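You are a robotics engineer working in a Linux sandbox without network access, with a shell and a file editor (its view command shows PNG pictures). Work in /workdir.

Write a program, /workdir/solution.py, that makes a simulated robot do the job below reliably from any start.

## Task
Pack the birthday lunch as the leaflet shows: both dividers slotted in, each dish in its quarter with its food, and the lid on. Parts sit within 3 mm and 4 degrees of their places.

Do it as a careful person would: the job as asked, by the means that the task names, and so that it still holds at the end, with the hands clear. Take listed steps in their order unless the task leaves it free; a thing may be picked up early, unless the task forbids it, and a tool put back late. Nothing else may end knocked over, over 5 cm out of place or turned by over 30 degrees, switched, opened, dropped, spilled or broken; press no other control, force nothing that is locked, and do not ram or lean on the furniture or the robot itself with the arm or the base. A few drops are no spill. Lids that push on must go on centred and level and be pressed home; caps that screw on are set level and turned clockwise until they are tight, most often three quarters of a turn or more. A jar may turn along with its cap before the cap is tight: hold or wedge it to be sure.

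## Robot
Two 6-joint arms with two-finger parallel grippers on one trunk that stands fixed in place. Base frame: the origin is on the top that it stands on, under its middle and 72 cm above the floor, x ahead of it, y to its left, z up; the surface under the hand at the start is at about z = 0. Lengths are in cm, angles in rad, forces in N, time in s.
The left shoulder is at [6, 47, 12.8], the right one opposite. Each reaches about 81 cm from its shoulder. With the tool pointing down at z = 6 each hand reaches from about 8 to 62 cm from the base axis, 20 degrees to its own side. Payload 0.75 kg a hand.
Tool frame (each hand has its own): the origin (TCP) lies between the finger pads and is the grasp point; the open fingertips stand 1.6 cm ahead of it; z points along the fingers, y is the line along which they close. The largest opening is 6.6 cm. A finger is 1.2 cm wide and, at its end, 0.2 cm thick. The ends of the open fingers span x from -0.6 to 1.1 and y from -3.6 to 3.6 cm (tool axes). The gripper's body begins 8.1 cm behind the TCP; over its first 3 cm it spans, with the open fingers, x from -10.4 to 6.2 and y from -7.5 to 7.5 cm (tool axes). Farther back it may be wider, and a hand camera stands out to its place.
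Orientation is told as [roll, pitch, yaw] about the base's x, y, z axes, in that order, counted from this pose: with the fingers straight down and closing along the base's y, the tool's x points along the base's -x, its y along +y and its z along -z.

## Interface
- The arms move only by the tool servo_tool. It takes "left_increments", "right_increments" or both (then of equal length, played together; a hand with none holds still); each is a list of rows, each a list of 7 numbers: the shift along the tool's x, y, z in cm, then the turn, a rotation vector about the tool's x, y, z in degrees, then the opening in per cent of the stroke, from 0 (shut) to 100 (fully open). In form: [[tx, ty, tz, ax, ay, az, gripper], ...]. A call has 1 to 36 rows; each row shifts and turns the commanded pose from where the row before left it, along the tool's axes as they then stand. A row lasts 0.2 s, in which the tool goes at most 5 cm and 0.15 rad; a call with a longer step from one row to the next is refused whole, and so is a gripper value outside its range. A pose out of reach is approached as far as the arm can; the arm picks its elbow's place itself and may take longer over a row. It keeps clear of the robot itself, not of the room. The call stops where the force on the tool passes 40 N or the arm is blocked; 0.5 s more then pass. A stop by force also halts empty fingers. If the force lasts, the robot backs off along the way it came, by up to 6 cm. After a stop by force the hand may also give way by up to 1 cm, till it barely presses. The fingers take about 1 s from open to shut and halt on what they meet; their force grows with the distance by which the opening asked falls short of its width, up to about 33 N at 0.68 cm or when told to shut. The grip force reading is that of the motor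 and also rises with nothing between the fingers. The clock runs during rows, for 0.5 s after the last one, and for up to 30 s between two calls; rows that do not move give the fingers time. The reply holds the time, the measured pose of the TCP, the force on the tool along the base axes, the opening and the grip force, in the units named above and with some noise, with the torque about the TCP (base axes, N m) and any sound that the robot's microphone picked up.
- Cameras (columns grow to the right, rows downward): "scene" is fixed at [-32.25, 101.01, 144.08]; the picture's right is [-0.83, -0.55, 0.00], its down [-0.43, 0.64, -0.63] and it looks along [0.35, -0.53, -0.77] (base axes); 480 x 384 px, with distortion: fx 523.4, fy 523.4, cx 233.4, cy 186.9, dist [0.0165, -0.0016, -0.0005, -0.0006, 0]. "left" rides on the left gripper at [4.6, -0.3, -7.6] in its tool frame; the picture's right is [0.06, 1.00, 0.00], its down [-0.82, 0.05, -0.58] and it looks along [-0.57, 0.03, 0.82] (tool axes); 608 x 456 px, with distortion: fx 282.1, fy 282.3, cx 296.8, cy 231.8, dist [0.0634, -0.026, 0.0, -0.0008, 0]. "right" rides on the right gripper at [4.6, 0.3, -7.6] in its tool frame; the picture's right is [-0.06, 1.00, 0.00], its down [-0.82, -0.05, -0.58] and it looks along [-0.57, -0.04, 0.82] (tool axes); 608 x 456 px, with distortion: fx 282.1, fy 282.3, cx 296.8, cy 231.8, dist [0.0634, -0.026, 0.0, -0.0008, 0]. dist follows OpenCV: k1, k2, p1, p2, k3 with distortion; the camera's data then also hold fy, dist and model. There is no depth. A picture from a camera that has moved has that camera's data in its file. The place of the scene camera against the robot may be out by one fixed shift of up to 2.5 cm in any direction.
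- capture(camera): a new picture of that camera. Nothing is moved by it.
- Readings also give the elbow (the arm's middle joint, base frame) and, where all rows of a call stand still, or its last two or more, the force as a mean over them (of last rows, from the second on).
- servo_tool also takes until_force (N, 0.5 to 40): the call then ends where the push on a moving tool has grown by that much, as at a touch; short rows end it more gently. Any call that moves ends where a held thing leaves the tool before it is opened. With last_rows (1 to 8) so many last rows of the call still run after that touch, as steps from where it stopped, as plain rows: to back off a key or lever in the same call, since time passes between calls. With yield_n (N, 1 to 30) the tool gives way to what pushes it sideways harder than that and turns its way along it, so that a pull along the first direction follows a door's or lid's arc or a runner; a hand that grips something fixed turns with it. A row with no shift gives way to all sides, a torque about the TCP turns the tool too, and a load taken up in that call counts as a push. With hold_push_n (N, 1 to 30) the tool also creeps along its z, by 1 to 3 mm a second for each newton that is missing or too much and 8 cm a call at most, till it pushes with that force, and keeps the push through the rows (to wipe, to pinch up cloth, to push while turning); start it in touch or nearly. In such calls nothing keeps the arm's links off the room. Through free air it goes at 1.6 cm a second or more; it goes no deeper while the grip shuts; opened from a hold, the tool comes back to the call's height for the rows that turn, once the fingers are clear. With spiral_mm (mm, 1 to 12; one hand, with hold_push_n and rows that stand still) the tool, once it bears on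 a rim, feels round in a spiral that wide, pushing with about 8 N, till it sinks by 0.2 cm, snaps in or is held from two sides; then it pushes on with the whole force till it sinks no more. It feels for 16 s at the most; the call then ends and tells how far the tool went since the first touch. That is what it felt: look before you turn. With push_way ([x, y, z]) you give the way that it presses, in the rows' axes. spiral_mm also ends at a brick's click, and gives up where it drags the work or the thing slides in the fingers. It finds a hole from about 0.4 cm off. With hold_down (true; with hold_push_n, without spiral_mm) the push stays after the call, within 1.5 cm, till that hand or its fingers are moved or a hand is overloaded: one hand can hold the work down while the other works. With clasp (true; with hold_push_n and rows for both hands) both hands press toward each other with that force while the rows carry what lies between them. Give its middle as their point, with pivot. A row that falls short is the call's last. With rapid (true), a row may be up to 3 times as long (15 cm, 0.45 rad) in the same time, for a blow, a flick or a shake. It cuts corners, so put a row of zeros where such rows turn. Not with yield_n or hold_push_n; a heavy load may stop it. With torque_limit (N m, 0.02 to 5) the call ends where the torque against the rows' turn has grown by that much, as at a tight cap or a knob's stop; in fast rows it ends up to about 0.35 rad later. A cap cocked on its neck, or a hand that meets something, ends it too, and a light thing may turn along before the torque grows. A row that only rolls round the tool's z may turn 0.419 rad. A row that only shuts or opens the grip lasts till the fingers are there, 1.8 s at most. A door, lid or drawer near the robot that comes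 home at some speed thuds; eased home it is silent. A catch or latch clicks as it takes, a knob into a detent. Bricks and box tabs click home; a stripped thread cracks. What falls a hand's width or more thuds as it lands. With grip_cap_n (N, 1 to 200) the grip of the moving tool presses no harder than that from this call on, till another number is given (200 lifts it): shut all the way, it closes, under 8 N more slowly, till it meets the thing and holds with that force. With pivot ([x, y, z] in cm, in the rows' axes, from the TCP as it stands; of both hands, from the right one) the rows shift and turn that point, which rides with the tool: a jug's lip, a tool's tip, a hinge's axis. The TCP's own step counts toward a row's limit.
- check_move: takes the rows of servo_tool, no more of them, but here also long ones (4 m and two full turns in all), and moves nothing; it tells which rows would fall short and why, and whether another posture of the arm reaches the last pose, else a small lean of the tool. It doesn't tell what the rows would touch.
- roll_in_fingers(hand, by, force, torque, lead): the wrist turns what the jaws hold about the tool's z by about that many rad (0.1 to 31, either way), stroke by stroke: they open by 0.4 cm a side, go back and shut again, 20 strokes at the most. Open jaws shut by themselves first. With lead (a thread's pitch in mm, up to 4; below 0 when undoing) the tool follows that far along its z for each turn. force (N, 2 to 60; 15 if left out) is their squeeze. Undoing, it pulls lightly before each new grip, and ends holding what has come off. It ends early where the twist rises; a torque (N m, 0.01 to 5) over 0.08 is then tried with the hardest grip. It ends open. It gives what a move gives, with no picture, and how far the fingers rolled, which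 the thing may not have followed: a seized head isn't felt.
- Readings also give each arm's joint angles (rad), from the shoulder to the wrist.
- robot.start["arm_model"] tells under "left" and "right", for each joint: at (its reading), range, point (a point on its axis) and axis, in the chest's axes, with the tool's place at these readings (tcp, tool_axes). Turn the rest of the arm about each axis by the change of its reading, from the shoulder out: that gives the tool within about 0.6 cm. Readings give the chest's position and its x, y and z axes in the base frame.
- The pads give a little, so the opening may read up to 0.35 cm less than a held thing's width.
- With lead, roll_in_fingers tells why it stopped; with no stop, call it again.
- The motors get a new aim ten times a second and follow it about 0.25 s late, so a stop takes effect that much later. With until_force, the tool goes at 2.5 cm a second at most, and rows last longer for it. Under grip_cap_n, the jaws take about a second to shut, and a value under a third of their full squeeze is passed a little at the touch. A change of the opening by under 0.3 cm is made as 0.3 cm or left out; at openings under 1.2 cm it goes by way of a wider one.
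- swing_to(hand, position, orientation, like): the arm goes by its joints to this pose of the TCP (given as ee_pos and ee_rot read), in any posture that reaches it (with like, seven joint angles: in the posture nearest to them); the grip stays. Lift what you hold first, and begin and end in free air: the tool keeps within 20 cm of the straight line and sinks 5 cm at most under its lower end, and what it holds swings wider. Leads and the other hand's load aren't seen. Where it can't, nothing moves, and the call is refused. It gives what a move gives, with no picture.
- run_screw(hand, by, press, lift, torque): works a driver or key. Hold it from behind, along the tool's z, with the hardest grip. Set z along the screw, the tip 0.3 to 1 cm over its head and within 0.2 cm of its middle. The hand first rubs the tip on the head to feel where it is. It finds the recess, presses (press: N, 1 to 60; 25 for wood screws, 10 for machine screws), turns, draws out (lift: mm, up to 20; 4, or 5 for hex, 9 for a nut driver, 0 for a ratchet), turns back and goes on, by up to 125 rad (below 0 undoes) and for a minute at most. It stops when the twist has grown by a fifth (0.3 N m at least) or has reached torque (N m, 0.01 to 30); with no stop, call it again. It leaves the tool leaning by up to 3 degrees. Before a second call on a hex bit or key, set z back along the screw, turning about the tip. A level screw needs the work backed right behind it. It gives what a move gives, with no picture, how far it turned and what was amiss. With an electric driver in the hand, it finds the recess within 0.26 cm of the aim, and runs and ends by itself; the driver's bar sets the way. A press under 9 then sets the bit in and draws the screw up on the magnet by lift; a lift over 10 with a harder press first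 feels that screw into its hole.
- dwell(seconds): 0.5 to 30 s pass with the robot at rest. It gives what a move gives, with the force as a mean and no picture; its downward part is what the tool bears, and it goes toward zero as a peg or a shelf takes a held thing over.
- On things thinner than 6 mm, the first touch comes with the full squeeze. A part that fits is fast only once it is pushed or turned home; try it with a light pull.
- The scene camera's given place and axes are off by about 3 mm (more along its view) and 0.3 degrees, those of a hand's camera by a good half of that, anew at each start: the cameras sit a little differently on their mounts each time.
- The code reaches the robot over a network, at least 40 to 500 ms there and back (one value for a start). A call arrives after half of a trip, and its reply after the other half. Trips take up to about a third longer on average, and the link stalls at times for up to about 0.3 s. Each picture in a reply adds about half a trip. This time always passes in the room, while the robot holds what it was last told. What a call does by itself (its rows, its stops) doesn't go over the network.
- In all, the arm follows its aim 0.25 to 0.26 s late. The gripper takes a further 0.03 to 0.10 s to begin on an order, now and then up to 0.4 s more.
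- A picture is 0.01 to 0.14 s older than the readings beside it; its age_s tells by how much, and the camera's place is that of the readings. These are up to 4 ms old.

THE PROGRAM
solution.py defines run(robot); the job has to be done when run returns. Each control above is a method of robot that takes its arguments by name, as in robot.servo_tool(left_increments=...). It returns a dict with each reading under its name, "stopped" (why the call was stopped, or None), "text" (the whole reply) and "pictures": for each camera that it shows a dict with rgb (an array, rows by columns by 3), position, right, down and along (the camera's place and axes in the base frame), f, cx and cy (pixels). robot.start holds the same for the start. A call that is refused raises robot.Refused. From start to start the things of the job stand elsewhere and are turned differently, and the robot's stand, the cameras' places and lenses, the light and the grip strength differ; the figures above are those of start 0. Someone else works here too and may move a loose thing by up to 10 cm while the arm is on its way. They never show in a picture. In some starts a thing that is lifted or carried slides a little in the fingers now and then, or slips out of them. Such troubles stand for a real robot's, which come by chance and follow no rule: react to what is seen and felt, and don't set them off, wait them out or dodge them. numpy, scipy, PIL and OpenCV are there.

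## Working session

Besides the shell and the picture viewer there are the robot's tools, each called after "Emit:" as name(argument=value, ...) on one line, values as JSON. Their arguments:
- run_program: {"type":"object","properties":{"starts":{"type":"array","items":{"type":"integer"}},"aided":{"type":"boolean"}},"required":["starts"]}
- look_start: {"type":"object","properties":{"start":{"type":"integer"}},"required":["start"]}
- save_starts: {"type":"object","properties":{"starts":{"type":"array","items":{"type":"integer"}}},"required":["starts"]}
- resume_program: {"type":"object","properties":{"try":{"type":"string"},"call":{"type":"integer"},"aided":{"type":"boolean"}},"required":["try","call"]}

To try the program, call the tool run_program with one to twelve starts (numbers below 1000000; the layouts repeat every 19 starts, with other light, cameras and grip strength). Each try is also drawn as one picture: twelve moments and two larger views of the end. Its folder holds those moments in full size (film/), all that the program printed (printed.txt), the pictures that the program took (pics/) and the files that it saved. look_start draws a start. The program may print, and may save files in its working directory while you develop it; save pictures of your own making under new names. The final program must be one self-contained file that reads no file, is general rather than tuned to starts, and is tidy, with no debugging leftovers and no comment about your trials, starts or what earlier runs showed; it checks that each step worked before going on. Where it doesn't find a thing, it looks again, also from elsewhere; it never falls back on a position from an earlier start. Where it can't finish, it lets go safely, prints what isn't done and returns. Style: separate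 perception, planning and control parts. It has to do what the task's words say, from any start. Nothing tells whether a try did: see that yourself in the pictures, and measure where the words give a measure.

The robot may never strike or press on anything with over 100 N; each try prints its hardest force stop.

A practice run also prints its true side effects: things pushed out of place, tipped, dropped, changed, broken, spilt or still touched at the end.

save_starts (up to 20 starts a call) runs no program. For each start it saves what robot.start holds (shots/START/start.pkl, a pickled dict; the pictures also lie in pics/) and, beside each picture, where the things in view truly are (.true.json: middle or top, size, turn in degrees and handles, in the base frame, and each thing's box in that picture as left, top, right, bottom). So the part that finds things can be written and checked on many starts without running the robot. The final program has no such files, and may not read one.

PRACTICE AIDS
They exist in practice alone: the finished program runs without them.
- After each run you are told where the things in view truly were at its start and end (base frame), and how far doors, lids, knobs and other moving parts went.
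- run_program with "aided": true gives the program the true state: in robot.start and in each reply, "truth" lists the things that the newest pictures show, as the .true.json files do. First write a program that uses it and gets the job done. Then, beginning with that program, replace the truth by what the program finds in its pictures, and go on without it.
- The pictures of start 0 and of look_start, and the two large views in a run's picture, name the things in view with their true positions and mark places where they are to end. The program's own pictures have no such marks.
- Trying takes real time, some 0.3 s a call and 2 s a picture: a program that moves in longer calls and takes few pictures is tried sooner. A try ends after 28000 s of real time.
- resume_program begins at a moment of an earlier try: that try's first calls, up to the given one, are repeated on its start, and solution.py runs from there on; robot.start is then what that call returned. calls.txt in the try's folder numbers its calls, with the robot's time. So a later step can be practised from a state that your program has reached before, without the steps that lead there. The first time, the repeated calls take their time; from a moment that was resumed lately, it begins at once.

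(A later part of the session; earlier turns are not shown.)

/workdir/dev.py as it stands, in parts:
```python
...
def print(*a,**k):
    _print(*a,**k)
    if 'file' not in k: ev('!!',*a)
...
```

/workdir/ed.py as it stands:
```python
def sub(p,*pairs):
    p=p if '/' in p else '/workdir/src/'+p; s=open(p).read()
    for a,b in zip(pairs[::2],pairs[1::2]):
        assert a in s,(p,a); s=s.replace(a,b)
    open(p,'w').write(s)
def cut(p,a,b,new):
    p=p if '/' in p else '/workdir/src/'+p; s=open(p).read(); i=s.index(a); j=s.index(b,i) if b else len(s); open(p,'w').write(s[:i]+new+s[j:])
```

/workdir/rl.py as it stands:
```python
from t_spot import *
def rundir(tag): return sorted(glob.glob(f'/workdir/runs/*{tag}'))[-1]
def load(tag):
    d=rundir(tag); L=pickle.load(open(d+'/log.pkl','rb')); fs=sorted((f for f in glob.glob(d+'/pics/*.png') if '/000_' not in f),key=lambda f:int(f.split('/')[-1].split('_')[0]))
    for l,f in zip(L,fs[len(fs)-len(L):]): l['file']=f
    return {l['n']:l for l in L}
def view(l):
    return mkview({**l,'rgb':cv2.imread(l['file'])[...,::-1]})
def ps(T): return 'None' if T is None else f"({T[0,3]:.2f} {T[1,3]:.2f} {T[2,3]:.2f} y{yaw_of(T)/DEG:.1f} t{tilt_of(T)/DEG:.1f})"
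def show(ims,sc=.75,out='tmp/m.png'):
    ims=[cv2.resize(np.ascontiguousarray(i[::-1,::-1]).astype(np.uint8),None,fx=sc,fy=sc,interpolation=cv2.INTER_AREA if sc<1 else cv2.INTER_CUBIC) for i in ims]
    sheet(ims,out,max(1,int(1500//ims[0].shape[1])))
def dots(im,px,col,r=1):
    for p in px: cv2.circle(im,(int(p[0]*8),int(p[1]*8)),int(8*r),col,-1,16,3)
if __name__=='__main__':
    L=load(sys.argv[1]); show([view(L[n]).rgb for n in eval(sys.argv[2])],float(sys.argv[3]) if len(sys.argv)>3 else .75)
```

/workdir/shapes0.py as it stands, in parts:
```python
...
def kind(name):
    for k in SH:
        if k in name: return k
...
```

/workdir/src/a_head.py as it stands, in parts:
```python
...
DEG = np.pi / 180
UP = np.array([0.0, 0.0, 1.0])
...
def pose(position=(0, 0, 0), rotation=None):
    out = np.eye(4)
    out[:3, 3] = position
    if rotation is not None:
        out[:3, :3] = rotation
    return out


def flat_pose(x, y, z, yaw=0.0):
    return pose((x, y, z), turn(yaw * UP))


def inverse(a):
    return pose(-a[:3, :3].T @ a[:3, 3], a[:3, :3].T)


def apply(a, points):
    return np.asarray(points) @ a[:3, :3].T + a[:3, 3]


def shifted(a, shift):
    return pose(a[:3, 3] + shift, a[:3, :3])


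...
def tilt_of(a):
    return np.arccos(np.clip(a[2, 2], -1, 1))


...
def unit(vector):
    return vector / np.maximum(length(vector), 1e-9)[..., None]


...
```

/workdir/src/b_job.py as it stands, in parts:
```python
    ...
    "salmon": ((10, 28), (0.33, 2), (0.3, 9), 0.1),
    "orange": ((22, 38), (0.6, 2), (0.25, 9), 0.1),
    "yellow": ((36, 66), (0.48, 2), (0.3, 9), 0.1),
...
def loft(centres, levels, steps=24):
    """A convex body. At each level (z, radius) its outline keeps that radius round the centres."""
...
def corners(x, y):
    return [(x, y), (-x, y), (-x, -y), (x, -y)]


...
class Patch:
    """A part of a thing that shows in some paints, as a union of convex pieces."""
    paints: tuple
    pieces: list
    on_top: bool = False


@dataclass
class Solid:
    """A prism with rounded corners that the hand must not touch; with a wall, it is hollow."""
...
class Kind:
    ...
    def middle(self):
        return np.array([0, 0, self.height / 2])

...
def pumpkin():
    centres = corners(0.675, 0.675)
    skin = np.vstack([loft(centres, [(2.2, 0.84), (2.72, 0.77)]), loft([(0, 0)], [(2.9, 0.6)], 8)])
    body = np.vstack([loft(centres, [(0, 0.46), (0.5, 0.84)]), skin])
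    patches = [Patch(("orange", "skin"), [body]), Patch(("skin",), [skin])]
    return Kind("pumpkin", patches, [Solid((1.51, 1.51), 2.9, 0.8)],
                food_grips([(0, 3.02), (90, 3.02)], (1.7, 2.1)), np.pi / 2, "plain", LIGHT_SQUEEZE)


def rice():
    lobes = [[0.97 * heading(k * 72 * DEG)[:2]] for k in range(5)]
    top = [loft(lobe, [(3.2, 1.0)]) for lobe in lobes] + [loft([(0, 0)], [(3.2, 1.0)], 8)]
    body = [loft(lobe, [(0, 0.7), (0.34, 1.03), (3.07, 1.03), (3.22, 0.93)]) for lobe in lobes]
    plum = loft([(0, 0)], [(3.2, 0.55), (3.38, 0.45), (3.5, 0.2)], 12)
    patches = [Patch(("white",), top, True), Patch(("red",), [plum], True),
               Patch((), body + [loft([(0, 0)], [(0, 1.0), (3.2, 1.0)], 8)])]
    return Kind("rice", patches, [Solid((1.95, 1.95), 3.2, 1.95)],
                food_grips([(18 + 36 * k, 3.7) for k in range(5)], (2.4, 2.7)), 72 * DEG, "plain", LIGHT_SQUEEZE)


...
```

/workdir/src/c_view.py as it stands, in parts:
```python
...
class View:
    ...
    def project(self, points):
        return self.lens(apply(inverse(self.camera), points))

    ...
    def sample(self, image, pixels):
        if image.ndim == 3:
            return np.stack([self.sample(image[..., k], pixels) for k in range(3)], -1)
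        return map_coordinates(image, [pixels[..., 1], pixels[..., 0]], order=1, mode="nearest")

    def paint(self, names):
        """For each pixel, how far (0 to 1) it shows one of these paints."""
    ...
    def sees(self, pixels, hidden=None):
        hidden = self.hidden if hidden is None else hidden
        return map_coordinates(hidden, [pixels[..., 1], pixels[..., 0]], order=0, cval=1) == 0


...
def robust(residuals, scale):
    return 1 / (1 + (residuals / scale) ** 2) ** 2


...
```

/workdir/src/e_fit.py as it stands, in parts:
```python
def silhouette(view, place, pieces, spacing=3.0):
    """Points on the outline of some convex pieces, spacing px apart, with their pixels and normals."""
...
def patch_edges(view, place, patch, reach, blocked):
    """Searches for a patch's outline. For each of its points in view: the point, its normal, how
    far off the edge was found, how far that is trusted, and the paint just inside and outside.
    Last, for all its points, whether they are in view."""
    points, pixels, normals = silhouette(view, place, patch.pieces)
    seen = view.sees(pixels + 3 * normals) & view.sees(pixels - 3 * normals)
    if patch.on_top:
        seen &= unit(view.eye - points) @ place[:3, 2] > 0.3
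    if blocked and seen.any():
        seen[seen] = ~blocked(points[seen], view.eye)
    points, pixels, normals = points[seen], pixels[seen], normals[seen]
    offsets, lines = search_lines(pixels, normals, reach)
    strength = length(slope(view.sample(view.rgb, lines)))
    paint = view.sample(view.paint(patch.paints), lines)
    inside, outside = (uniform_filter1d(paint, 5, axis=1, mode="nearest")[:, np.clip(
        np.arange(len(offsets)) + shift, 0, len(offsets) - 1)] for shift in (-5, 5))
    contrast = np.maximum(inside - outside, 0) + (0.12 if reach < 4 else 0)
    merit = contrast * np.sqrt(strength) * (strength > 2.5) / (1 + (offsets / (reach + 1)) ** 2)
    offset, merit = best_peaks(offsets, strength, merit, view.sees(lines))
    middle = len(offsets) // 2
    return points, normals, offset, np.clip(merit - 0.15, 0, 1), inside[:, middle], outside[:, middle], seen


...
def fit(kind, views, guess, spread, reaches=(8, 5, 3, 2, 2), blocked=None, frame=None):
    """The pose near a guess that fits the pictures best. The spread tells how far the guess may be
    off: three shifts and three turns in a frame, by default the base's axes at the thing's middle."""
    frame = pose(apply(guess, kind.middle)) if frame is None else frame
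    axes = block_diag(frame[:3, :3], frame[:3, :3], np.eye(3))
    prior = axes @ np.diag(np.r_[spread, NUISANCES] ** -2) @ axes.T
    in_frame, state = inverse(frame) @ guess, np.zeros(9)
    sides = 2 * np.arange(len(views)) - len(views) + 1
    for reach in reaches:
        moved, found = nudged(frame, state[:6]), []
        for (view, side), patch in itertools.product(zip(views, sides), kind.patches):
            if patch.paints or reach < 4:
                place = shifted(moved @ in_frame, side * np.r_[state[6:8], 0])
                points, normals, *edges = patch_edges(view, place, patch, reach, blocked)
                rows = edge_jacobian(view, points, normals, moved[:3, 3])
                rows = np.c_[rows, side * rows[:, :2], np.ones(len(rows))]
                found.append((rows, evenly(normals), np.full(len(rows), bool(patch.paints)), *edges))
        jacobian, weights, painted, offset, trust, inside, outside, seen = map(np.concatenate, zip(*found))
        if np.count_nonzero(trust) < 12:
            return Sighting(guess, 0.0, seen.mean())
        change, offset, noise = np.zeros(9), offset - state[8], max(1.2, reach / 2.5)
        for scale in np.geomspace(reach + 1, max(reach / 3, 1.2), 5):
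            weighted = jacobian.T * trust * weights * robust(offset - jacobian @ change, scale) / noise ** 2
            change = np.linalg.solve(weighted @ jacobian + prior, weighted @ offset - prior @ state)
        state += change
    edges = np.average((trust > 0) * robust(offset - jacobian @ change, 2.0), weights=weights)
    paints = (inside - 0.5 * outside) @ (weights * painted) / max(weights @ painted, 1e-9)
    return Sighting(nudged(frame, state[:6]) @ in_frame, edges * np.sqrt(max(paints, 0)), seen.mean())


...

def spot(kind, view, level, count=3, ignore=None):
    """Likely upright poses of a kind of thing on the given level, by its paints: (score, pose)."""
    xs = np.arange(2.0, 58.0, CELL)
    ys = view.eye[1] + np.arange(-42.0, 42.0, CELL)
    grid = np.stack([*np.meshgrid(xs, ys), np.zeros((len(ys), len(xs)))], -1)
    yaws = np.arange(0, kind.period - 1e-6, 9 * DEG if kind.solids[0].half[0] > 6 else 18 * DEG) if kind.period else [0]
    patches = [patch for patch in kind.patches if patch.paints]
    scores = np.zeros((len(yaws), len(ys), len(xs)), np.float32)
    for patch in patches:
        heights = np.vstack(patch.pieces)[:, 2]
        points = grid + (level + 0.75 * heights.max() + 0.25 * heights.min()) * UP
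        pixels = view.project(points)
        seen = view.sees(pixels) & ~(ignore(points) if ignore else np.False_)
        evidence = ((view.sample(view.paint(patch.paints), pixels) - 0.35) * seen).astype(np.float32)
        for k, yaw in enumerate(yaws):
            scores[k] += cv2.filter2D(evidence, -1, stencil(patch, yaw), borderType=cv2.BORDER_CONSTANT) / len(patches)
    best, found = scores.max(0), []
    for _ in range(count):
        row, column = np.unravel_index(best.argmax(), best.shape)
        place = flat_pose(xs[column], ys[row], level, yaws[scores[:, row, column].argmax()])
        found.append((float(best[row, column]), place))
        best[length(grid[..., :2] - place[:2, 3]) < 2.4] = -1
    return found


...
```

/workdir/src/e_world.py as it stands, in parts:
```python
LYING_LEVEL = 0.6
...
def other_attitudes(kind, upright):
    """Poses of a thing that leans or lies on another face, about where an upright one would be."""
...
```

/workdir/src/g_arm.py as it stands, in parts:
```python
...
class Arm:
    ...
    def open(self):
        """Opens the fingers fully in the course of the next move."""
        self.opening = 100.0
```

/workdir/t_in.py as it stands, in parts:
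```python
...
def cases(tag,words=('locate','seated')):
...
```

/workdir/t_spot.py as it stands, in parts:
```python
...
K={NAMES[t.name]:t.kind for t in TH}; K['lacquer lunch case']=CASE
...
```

View /workdir/tmp/m.png

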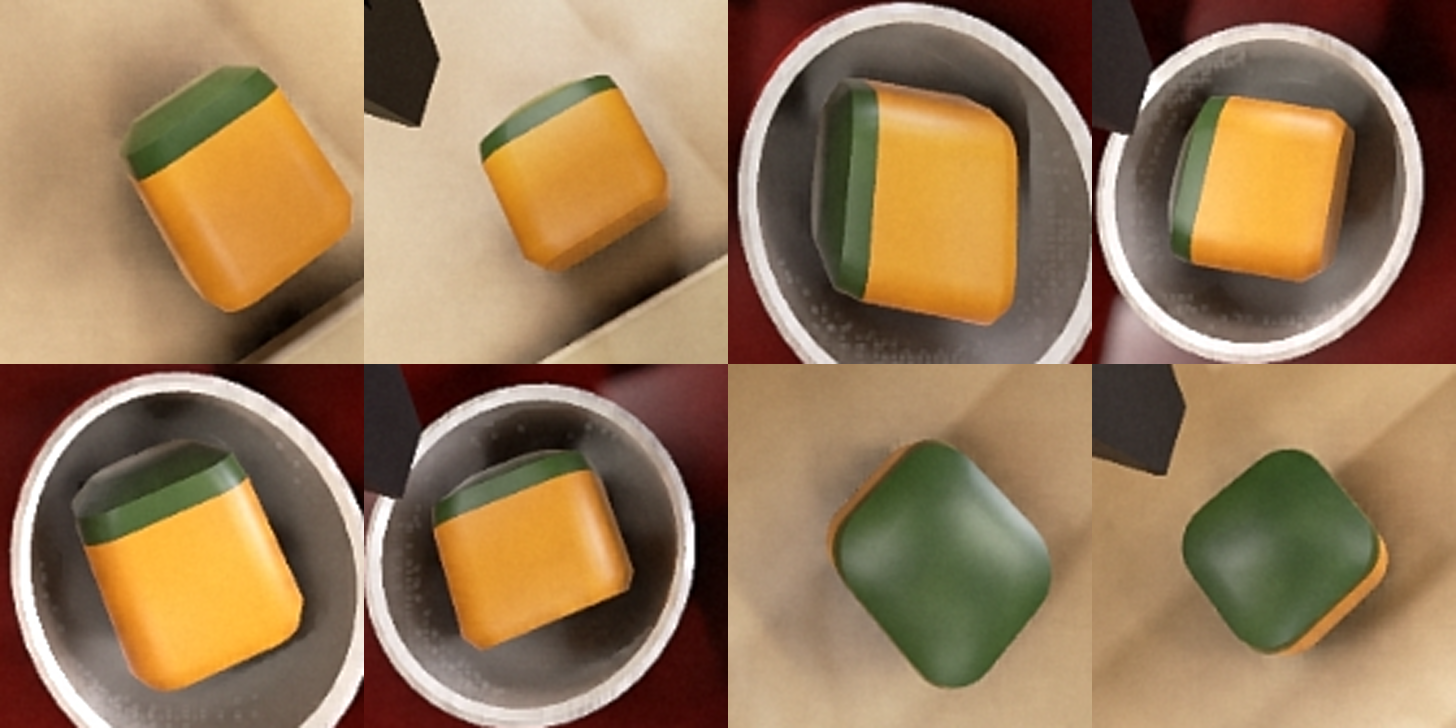

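```bash
cd /workdir && cat t_in.py | head -30 | cut -c1-220; cat > tmp/t.py <<'EOF'
from rl import *
L=load('030_start60'); k=K['simmered pumpkin piece']
for a,b in ((507,509),(532,534),(569,571)):
    vs=[view(L[a]),view(L[b])]
    sp=spot(k,vs[0],LYING_LEVEL); print(a,[(round(s,2),ps(p)) for s,p in sp])
    t=[t for t in L[a]['truth'] if 'pump' in t['name']][0]
    up=flat_pose(*t['centre'][:2],t['foot_top_z'][0],t['yaw']*DEG)
    rough=[fit(k,vs[:1],s,(1,1,.3,.15,.15,.3),(10,6,4,3)) for s in other_attitudes(k,up)]
    rough.sort(key=lambda s:-s.score)
    for r in rough[:3]:
        f=fit(k,vs,r.place,(1,1,.5,.15,.15,.3),(14,9,6,4,3,2,2)); print('   ',round(r.score,2),ps(r.place),'->',round(f.score,2),ps(f.place),apply(f.place,k.middle))
    p=vs[0].project(np.array([t['centre']],float)+[0,0,1.4])[0].astype(int); px=vs[0].rgb[p[1]-8:p[1]+8,p[0]-8:p[0]+8]
    print('   hsv',cv2.cvtColor(px/255,cv2.COLOR_RGB2HSV).mean((0,1)),vs[0].paint(('orange',))[p[1],p[0]])
EOF
./py tmp/t.py
```

```text
# offline evaluation of in-case / on-board sightings against truth
from rl import *
import re
def tpose(t):
    return flat_pose(t['centre'][0],t['centre'][1],t['foot_top_z'][0],t['yaw']*DEG)
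def cases(tag,words=('locate','seated')):
    L=load(tag); ns=sorted(L); out=[]
    for line in open(rundir(tag)+'/events.txt'):
        m=re.match(r'(\d+) (locate|seated) (.*) [lr] (None|[\d.]+/[\d.]+ \((\S+) (\S+) (\S+) y(\S+) t(\S+)\))',line)
        if not m or m[2] not in words or int(m[1]) not in L: continue
        i=ns.index(int(m[1])); l=L[ns[i]]
        est=None if m[4]=='None' else flat_pose(*map(float,m.group(5,6,7)),float(m[8])*DEG)
        out.append(dict(n=ns[i],name=m[3],ls=[L[ns[i-1]],l],est=est,case=L[ns[min(i+1,len(ns)-1)]]['case'],how=m[2]))
    return out
def truth_of(c,near):
    ts=[t for l in c['ls'][::-1] for t in l['truth']]
    tc=[t for t in ts if 'lunch case' in t['name']]; tt=[t for t in ts if t['name']==NAMES[c['name']]]
    if not tt: return None,None
    return tpose(min(tt,key=lambda t:length(np.array(t['centre'])-near[:3,3]))), tpose(tc[0]) if tc else None
class FakeCal:
    kinematics={}
    def __init__(s,case): s.case=case
def mkworld(l,case):
    w=World(FakeCal(case)); w.case_known=True
    for t,(name,place,packed,trust) in zip(w.things,l['things']): t.place,t.packed,t.trust=place,packed,trust
    return w
def pick(w,c):
    ts=[t for t in w.things if t.name==c['name']]
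    if len(ts)==1: return ts[0]
    if c['est'] is None: return None
507 [(0.44, '(39.10 46.37 0.60 y0.0 t0.0)'), (0.21, '(35.25 57.57 0.60 y18.0 t0.0)'), (0.21, '(44.35 48.47 0.60 y36.0 t0.0)')]
    0.7 (38.63 44.96 1.92 y168.2 t93.4) -> 0.6 (38.64 44.96 1.89 y168.3 t91.0) [38.93 46.37  1.87]
    0.7 (38.63 44.96 1.92 y-83.2 t93.4) -> 0.6 (38.64 44.96 1.89 y-59.4 t91.0) [38.93 46.37  1.87]
    0.65 (38.87 45.82 0.41 y-12.0 t15.5) -> 0.55 (38.93 46.19 0.24 y-11.6 t4.3) [38.92 46.3   1.68]
   hsv [34.8   0.75  0.92] 0.9044342
532 [(0.39, '(31.05 -7.59 0.60 y0.0 t0.0)'), (0.23, '(24.05 -6.89 0.60 y54.0 t0.0)'), (0.21, '(23.35 -3.74 0.60 y0.0 t0.0)')]
    0.67 (32.21 -7.55 2.95 y-18.1 t94.7) -> 0.57 (32.21 -7.67 2.89 y-78.3 t92.1) [30.76 -7.54  2.84]
    0.67 (32.21 -7.55 2.95 y-94.4 t94.7) -> 0.57 (32.21 -7.67 2.89 y-95.5 t92.1) [30.76 -7.54  2.84]
    0.63 (32.21 -7.58 2.94 y-94.8 t93.2) -> 0.56 (32.21 -7.65 2.88 y-95.3 t92.1) [30.77 -7.52  2.83]
   hsv [37.58  0.73  0.89] 0.53542984
569 [(0.37, '(24.05 -7.19 0.60 y36.0 t0.0)'), (0.31, '(31.05 -7.54 0.60 y0.0 t0.0)'), (0.29, '(23.35 -3.69 0.60 y0.0 t0.0)')]
    0.6 (32.25 -7.58 2.89 y-95.1 t92.6) -> 0.54 (32.23 -7.60 2.96 y-95.5 t91.2) [30.78 -7.46  2.93]
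    0.6 (32.25 -7.58 2.89 y43.9 t92.6) -> 0.54 (32.23 -7.60 2.96 y57.2 t91.2) [30.78 -7.46  2.93]
    0.58 (32.34 -7.50 2.84 y46.9 t96.0) -> 0.54 (32.23 -7.60 2.95 y58.3 t91.2) [30.79 -7.46  2.92]
   hsv [39.27  0.73  1.  ] 0.3549979
```

```bash
cd /workdir && cat > tmp/pk.py <<'EOF'
from rl import *
def lying_cases():
    L=load('030_start60'); k=K['simmered pumpkin piece']; out=[]
    for a,b in ((507,509),(532,534),(569,571)):
        vs=[view(L[a]),view(L[b])]
        t=[t for t in L[a]['truth'] if 'pump' in t['name']][0]
        up=flat_pose(*spot(k,vs[0],LYING_LEVEL)[1 if a==569 else 0][1][:2,3],t['foot_top_z'][0],t['yaw']*DEG)
        r=max((fit(k,vs[:1],s,(1,1,.3,.15,.15,.3),(10,6,4,3)) for s in other_attitudes(k,up)),key=lambda s:s.score)
        f=fit(k,vs,r.place,(1,1,.5,.15,.15,.3),(14,9,6,4,3,2,2)); T=f.place
        R=T[:3,:3]; z=unit(R[:,2]*[1,1,0]); j=np.abs(R[2,:2]).argmax(); R=np.c_[UP,np.cross(z,UP),z]
        m=apply(T,k.middle); m[2]=t['foot_top_z'][0]+1.51; T=pose(m,R)@pose(-k.middle)
        out.append((vs,T))
    return out
def overlay(k,cs,sc=2.6):
    ims=[]
    for vs,T in cs:
        T=fit(k,vs,T,(.3,.3,.01,.003,.003,.03),(8,5,3,2)).place
        for v in vs:
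            p=v.project(apply(T,k.middle[None]))[0].astype(int); p=np.clip(p,70,[538,386])
            im=cv2.resize(v.rgb[p[1]-70:p[1]+70,p[0]-70:p[0]+70].astype(np.uint8),None,fx=sc,fy=sc,interpolation=cv2.INTER_CUBIC)
            for pa,col in zip(k.patches,((0,0,255),(255,0,255),(255,255,255))):
                px=silhouette(v,T,pa.pieces,4)[1]; dots(im,(px-p+70+.5)*sc-.5,col,1.2)
            ims.append(im)
    show(ims,1)
if __name__=='__main__':
    cs=lying_cases(); pickle.dump([T for _,T in cs],open('tmp/lying.pkl','wb')); overlay(K['simmered pumpkin piece'],cs)
EOF
./py tmp/pk.py
```

```text
(no output)
```

View /workdir/tmp/m.png

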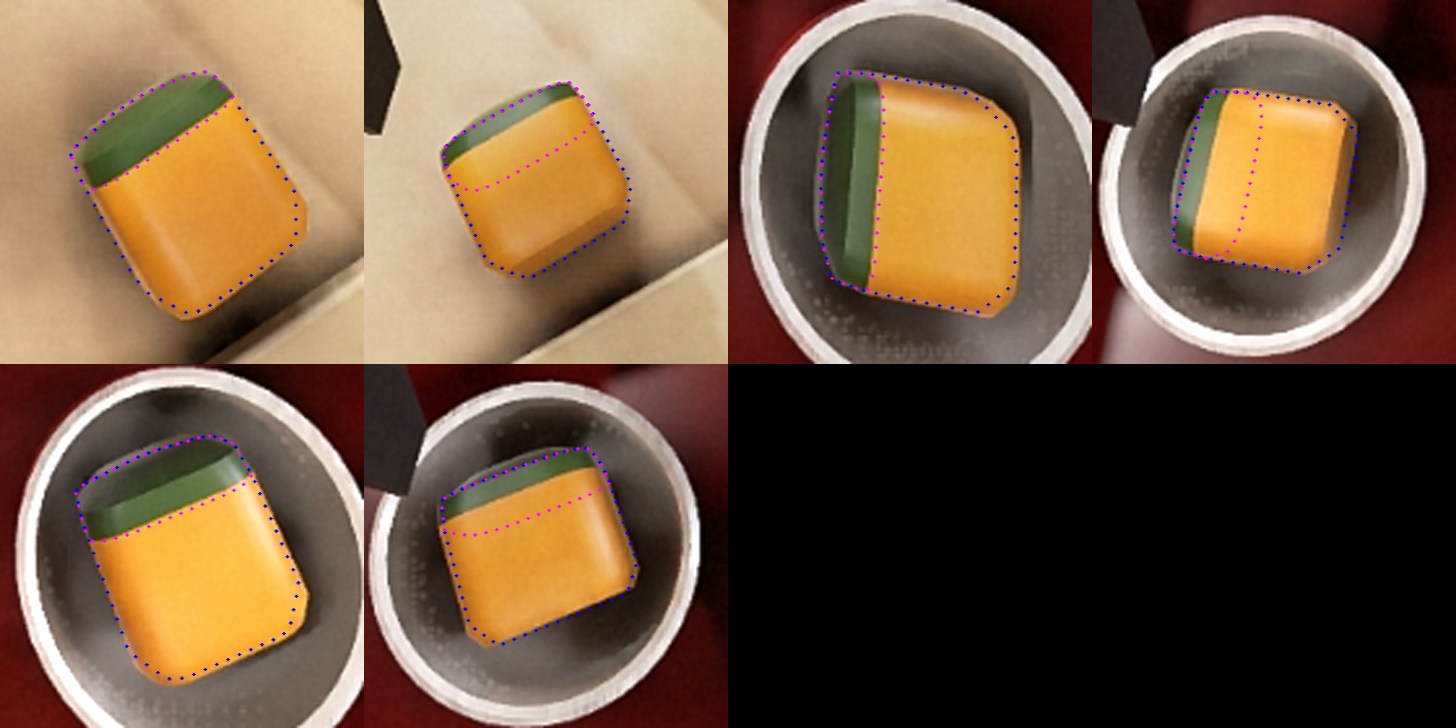

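```bash
cd /workdir && cat > tmp/e.py <<'EOF'
from ed import *
sub('b_job.py','''    """A part of a thing that shows in some paints, as a union of convex pieces."""
    paints: tuple
    pieces: list
    on_top: bool = False
''','''    """A part of a thing that shows in some paints, as a union of convex pieces."""
    paints: tuple
    pieces: list
    slopes: tuple = (-2, 2)   # it shows to eyes at these elevations (sines) over the thing's top

    def shows_at(self, slope):
        return self.slopes[0] <= slope < self.slopes[1]
''',
'''    skin = np.vstack([loft(centres, [(2.2, 0.84), (2.72, 0.77)]), loft([(0, 0)], [(2.9, 0.6)], 8)])
    body = np.vstack([loft(centres, [(0, 0.46), (0.5, 0.84)]), skin])
    patches = [Patch(("orange", "skin"), [body]), Patch(("skin",), [skin])]
''','''    skin = np.vstack([loft(centres, [(2.2, 0.84), (2.72, 0.77)]), loft([(0, 0)], [(2.9, 0.6)], 8)])
    flesh = loft(centres, [(0, 0.46), (0.5, 0.84), (2.2, 0.84)])
    patches = [Patch(("orange", "skin"), [np.vstack([flesh, skin])]),
               Patch(("skin",), [skin], (-0.04, 2)), Patch(("orange",), [flesh], (-2, -0.04))]
''',
'''    patches = [Patch(("white",), top, True), Patch(("red",), [plum], True),
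               Patch((), body + [loft([(0, 0)], [(0, 1.0), (3.2, 1.0)], 8)])]
''','''    body.append(loft([(0, 0)], [(0, 1.0), (3.2, 1.0)], 8))
    patches = [Patch(("white",), top, (0.3, 2)), Patch(("red",), [plum], (0.3, 2)),
               Patch((), body, (0.3, 2)), Patch(("white",), body, (-2, 0.3))]
''','''"orange": ((22, 38),''','''"orange": ((22, 43),''')
sub('e_fit.py','''    if patch.on_top:
        seen &= unit(view.eye - points) @ place[:3, 2] > 0.3
''','',
'''            if patch.paints or reach < 4:
                place = shifted(moved @ in_frame, side * np.r_[state[6:8], 0])
''','''            place = shifted(moved @ in_frame, side * np.r_[state[6:8], 0])
            if (patch.paints or reach < 4) and patch.shows_at(unit(apply(inverse(place), view.eye) - 2 * kind.middle)[2]):
''',
"    patches = [patch for patch in kind.patches if patch.paints]","    patches = [patch for patch in kind.patches if patch.paints and patch.shows_at(1)]",
"def spot(kind, view, level, count=3, ignore=None):","def spot(kind, view, level, count=3):",
'''        seen = view.sees(pixels) & ~(ignore(points) if ignore else np.False_)
        evidence = ((view.sample(view.paint(patch.paints), pixels) - 0.35) * seen).astype(np.float32)
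''','''        evidence = ((view.sample(view.paint(patch.paints), pixels) - 0.35) * view.sees(pixels)).astype(np.float32)
''')
EOF
./py tmp/e.py; cat fitshape.py | head -50 | cut -c1-200; sed -n 30,60p t_in.py | cut -c1-250
```

```text
from shapes0 import *
PAINT={'blue':'blue','green':'jade','white':'white','pink':'pink','rice':'white'}
SH['ricetop']=(dict(R=1.97,r=.97,h=2.85,T=0.), lambda R,r,h,T:[loft0([(R-r)*heading(k*72*DEG+T*.1)[:2]],[(h,r)]) for k in range(5)]+[loft0([(0,0)],[(h,1.)],8)])
SH['rice']=(dict(R=2.,r=1.0,h=2.9,u=.2), lambda R,r,h,u:[loft0([(R-r)*heading(k*72*DEG)[:2]],[(0,r-u),(u,r),(h-.15,r),(h,r-.1)]) for k in range(5)]+[loft0([(0,0)],[(0,1.),(h,1.)],8)])
SH['round']=(dict(r=2.95,z=2.77),SH['round'][1]); SH['oblong']=(dict(a=4.8,b=2.9,r=.65,z=1.92),lambda a,b,r,z:[loft0(corners(a-r,b-r),[(z,r)])])
loft0=loft
import glob
def data(k):
    out=[]
    runs=['007_start11','008_start11'] + ([] if k in('salmon','omelette','pumpkin','rice','ricetop') else ['009_start19','009_start21','009_start28','009_start34','009_start23'])
    for r in runs:
        tr,L=pickle.load(open(f'runs/{r}/log.pkl','rb'))
        for n,t in tr.items():
            if kind(n)!={'handle':'lid','ricetop':'rice'}.get(k,k) or 'stand' in n or ('pink' in n and r in('007_start11','009_start21')): continue
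            vs=[mkview(l) for l in L if l['tag']==n or (l['tag']=='survey' or k in('long','short') and 'divid' in l['tag']) and length(l['tool'][:3,3]-t['centre'])<36]
            for v in vs: v.name=n
            vs=[v for v in vs if length(v.eye-t['centre'])<22]
            if vs: out.append((tpose(t),vs))
    return out
def run(k,fix=()):
    d,f=SH[k]; names=[n for n in d if n not in fix]; p=dict(d); D=data(k); views=[(i,v) for i,(T,vs) in enumerate(D) for v in vs]
    X=np.zeros(len(names)+6*len(D)+3*len(views)); sig=np.r_[[.25]*len(names),np.tile([.25,.25,.06,.003,.003,.008 if k!='round' else 1e-4],len(D)),[.04]*3*len(views)]
    for it,reach in enumerate((6,5,4,3,2,2,1.5,1.5,1.5)):
        p={**d,**{n:d[n]+X[j] for j,n in enumerate(names)}}; J=[];R=[];ims=[]
        for m,(i,v) in enumerate(views):
            o=len(names)+6*i; o2=len(names)+6*len(D)+3*m; T=shifted(nudged(D[i][0],X[o:o+6]),X[o2:o2+3])
            P,nm,off,mer,_,_=patch_edges(v,T,Patch(tuple(c for a,c in PAINT.items() if a in v.name and k!='rice'),f(**p)),min(reach,3.5) if k=='rice' else reach,None); px=v.project(P); g=mer>.05
            j=np.zeros((len(P),len(X))); j[:,o:o+6]=edge_jacobian(v,P,nm,T[:3,3]); j[:,o2:o2+3]=j[:,o:o+3]
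            for a,n in enumerate(names):
                _,px2,nm2=silhouette(v,T,f(**{**p,n:p[n]+.02}),.7); near=np.argmin(length(px[:,None]-px2)+8*length(nm[:,None]-nm2),1); j[:,a]=np.clip(((px2[near]-px)*nm2[near]).sum(1)/.02,-60,60)
            J.append(j[g]);R.append(off[g])
            if it==8 and len(ims)<15:
                im,M=crop(v,apply(T,np.vstack(f(**p)).mean(0)),np.ptp(np.vstack(f(**p)),axis=0).max()*.7)
                for q,oo,gg in zip(px@M[:,:2].T+M[:,2],off,g): cv2.circle(im,(int(q[0]*8),int(q[1]*8)),7,(255,0,255) if gg and abs(oo)>.7 else (0,255,255) if gg else (0,0,0),-1,16,3)
                ims.append(im)
        J=np.vstack(J);R=np.concatenate(R);c=np.zeros(len(X))
        for s in np.geomspace(reach,max(reach/4,.6),5):
            w=robust(R-J@c,s)/1.5**2; c=np.linalg.solve((J.T*w)@J+np.diag(sig**-2.),(J.T*w)@R-X/sig**2)
        X+=c
    print(k,{n:round(float(p[n]),3) for n in p},'med',np.median(np.abs(R)).round(2),'in',(np.abs(R)<.7).mean().round(2),len(views)); print('  pose',X[len(names):len(names)+6*len(D)].reshape(-1,6)[:3]*
    sheet(ims,f'tmp/fit_{k}.png',5)
if __name__=='__main__':
    for k in sys.argv[1:]: run(k)
    if c['est'] is None: return None
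    return min(ts,key=lambda t:99 if t.place is None else length(w.place(t)[:3,3]-c['est'][:3,3]))
def evaluate(tags,names=None,incase=True,quiet=False):
    from collections import defaultdict
    R=defaultdict(list)
    for tag in tags:
        for c in cases(tag):
            if names and not any(n in c['name'] for n in names): continue
            w=mkworld(c['ls'][1],c['case']); t=pick(w,c)
            if t is None or t.place is None or (t.packed is not None)!=incase: continue
            vs=[view(l) for l in c['ls']]
            s=w.locate_seated(t,vs) if c['how']=='seated' else w.locate(t,vs)
            if s is None: print(tag,c['n'],c['name'],None); continue
            T,C=truth_of(c,s.place)
            if T is None or C is None and incase: continue
            if incase:
                if abs(wrap(yaw_of(C)-yaw_of(c['case'])))>2: C=C@flat_pose(0,0,0,np.pi)
                a,b=inverse(c['case'])@s.place,inverse(C)@T
            else: a,b=s.place,T
            e=np.r_[a[:3,3]-b[:3,3],wrap(yaw_of(a)-yaw_of(b),t.kind.period or 1e-9)/DEG,tilt_of(a)/DEG,s.score,s.seen]
            R[tag,c['name']].append(e)
            if not quiet: print(tag,c['n'],c['name'],e)
    for k,v in R.items(): print(k[0][-7:],k[1].ljust(13),len(v),'mean',np.mean(v,0),'sd',np.std(v,0)[:4],'min',np.min(v,0)[5].round(2))
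def overlay(v,kind,T,reach=3,blocked=None):
    im=v.rgb.astype(np.uint8).copy()
    for pa in kind.patches:
        P,nm,off,tr,_,_,_=patch_edges(v,T,pa,reach,blocked); px=v.project(P)
        dots(im,px[(tr>0)&(abs(off)<1)],(0,255,255),.6); dots(im,px[(tr>0)&(abs(off)>=1)],(255,255,0),.6); dots(im,px[tr==0],(255,0,255),.6)
    return im
```

```bash
cd /workdir && cat > tmp/t.py <<'EOF'
import sys; sys.path.insert(0,'tmp')
from pk import *
from t_in import cases
k0=K['simmered pumpkin piece']
cs=lying_cases()
for tag in('030_start60','030_start62','030_start57','027_start65'):
    for c in [c for c in cases(tag) if c['name']=='pumpkin' and c['est'] is not None and tilt_of(c['est'])<.02 and not(tag=='030_start60' and c['n']<600)][-2:]:
        cs.append(([view(l) for l in c['ls']],c['est']))
def make(c,r,zb,ib,z0,zs,zh,ih,rm,zm,rt,zt):
    ce=corners(c,c)
    skin=np.vstack([loft(ce,[(zs,r),(zh,r-ih)]),loft([(0,0)],[(zm,rm),(zt,rt)],12)]); flesh=loft(ce,[(z0,r-ib),(zb,r),(zs,r)])
    return replace(k0,patches=[Patch(("orange","skin"),[np.vstack([flesh,skin])]),Patch(("skin",),[skin],(-.04,2)),Patch(("orange",),[flesh],(-2,-.04))])
P=dict(c=.675,r=.84,zb=.5,ib=.38,z0=0,zs=2.2,zh=2.72,ih=.07,rm=1.0,zm=2.82,rt=.5,zt=2.9)
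def ev(P):
    k=make(**P); return np.array([fit(k,vs,T,(.3,.3,.03,.003,.003,.03),(6,3,2,2)).score for vs,T in cs])
def tot(s): return s[:3].mean()+s[3:].mean()
best=ev(P); print(best)
for step in(.08,.04,.04):
    for n in P:
        if n=='z0': continue
        for sg in(1,-1):
            ok=False
            while True:
                Q={**P,n:P[n]+sg*step*(.4 if n in('c','r') else 1)}; s=ev(Q)
                if tot(s)>tot(best)+.001: P,best,ok=Q,s,True
                else: break
            if ok: break
    print({n:round(v,2) for n,v in P.items()},best)
overlay(make(**P),cs[:4])
EOF
time ./py tmp/t.py
```

```text
[0.41 0.6  0.2  0.67 0.68 0.61 0.67 0.71 0.73 0.7  0.7 ]
{'c': 0.68, 'r': 0.84, 'zb': 0.34, 'ib': 0.38, 'z0': 0, 'zs': 2.36, 'zh': 2.64, 'ih': 0.07, 'rm': 1.08, 'zm': 2.82, 'rt': 0.5, 'zt': 2.82} [0.46 0.71 0.23 0.69 0.71 0.61 0.7  0.73 0.7  0.68 0.68]
{'c': 0.69, 'r': 0.84, 'zb': 0.3, 'ib': 0.38, 'z0': 0, 'zs': 2.28, 'zh': 2.64, 'ih': 0.07, 'rm': 1.08, 'zm': 2.82, 'rt': 0.5, 'zt': 2.82} [0.43 0.77 0.21 0.71 0.69 0.65 0.71 0.74 0.75 0.73 0.73]
{'c': 0.69, 'r': 0.84, 'zb': 0.3, 'ib': 0.38, 'z0': 0, 'zs': 2.28, 'zh': 2.64, 'ih': 0.07, 'rm': 1.08, 'zm': 2.82, 'rt': 0.5, 'zt': 2.82} [0.43 0.77 0.21 0.71 0.69 0.65 0.71 0.74 0.75 0.73 0.73]
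real	0m25.010s
user	0m24.722s
sys	0m0.380s
```

View /workdir/tmp/m.png

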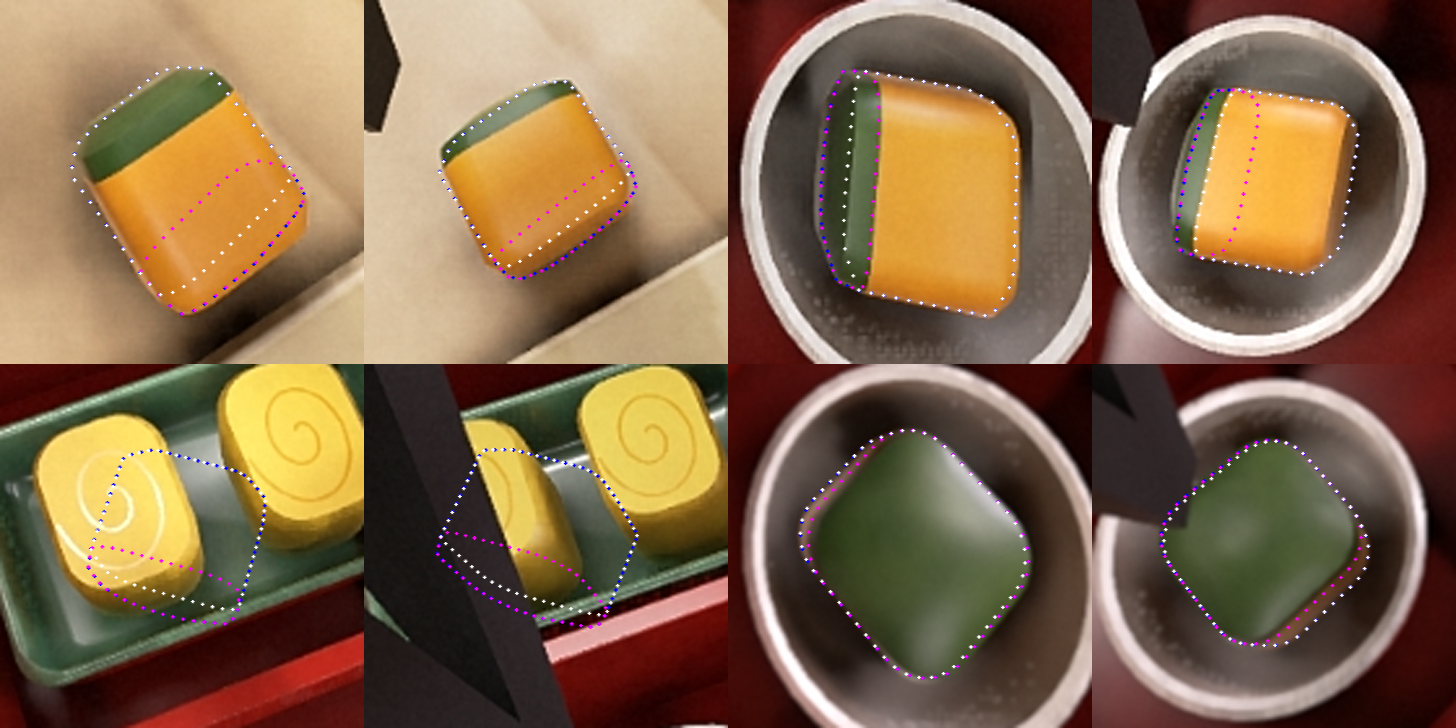

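```bash
cd /workdir && python - <<'EOF'
from ed import *
sub('/workdir/tmp/t.py',"cs=lying_cases()\n","L=load('030_start60'); cs=[([view(L[a]),view(L[b])],T) for (a,b),T in zip(((507,509),(532,534),(569,571)),pickle.load(open('tmp/lying.pkl','rb')))]\n","overlay(make(**P),cs[:4])","""k=make(**P)
for vs,T in cs:
    s=''
    for v in vs:
        for pa in k.patches:
            if pa.shows_at(unit(apply(inverse(T),v.eye)-2*k.middle)[2]):
                T2=fit(k,vs,T,(.3,.3,.03,.003,.003,.03),(6,3,2,2)).place; _,_,off,tr,i,o,_=patch_edges(v,T2,pa,2,None); s+=f" | {pa.paints[-1][0]}{len(pa.paints)} e{np.mean((tr>0)*robust(off,2)):.2f} i{i.mean():.2f} o{o.mean():.2f}"
    print(s)
overlay(k,cs[:4])""")
EOF
time ./py tmp/t.py
```

```text
[0.64 0.61 0.59 0.67 0.68 0.61 0.67 0.71 0.73 0.7  0.7 ]
{'c': 0.71, 'r': 0.81, 'zb': 0.26, 'ib': 0.22, 'z0': 0, 'zs': 2.28, 'zh': 2.64, 'ih': 0.07, 'rm': 1.24, 'zm': 2.82, 'rt': 0.5, 'zt': 2.9} [0.83 0.75 0.75 0.69 0.71 0.63 0.69 0.74 0.73 0.7  0.71]
{'c': 0.72, 'r': 0.81, 'zb': 0.34, 'ib': 0.26, 'z0': 0, 'zs': 2.28, 'zh': 2.64, 'ih': 0.03, 'rm': 1.24, 'zm': 2.82, 'rt': 0.5, 'zt': 2.9} [0.83 0.78 0.77 0.67 0.68 0.67 0.75 0.77 0.76 0.73 0.73]
{'c': 0.72, 'r': 0.81, 'zb': 0.3, 'ib': 0.26, 'z0': 0, 'zs': 2.28, 'zh': 2.64, 'ih': 0.03, 'rm': 1.24, 'zm': 2.82, 'rt': 0.5, 'zt': 2.9} [0.82 0.78 0.78 0.68 0.69 0.68 0.75 0.76 0.76 0.73 0.73]
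 | s2 e0.63 i0.79 o0.11 | s1 e0.49 i0.78 o0.00 | s2 e0.63 i0.81 o0.00 | o1 e0.71 i0.84 o0.01
 | s2 e0.77 i0.69 o0.05 | s1 e0.65 i0.64 o0.00 | s2 e0.76 i0.73 o0.02 | o1 e0.88 i0.74 o0.01
 | s2 e0.73 i0.58 o0.10 | s1 e0.64 i0.44 o0.00 | s2 e0.68 i0.89 o0.06 | o1 e0.80 i0.94 o0.06
 | s2 e0.83 i0.44 o0.01 | s1 e0.79 i0.49 o0.00 | s2 e0.83 i0.67 o0.00 | s1 e0.80 i0.71 o0.00
 | s2 e0.73 i0.40 o0.01 | s1 e0.73 i0.48 o0.00 | s2 e0.79 i0.66 o0.00 | s1 e0.70 i0.69 o0.00
 | s2 e0.81 i0.65 o0.02 | s1 e0.84 i0.77 o0.00 | s2 e0.67 i0.46 o0.00 | s1 e0.80 i0.74 o0.00
 | s2 e0.86 i0.69 o0.02 | s1 e0.88 i0.71 o0.00 | s2 e0.83 i0.65 o0.01 | s1 e0.85 i0.76 o0.00
 | s2 e0.78 i0.54 o0.02 | s1 e0.81 i0.79 o0.01 | s2 e0.76 i0.68 o0.04 | s1 e0.80 i0.81 o0.03
 | s2 e0.78 i0.51 o0.00 | s1 e0.84 i0.69 o0.00 | s2 e0.83 i0.76 o0.01 | s1 e0.83 i0.84 o0.01
 | s2 e0.83 i0.67 o0.01 | s1 e0.89 i0.87 o0.01 | s2 e0.76 i0.41 o0.02 | s1 e0.85 i0.69 o0.02
 | s2 e0.80 i0.69 o0.01 | s1 e0.85 i0.88 o0.01 | s2 e0.74 i0.43 o0.01 | s1 e0.85 i0.70 o0.01
real	0m25.106s
user	0m24.801s
sys	0m0.300s
```

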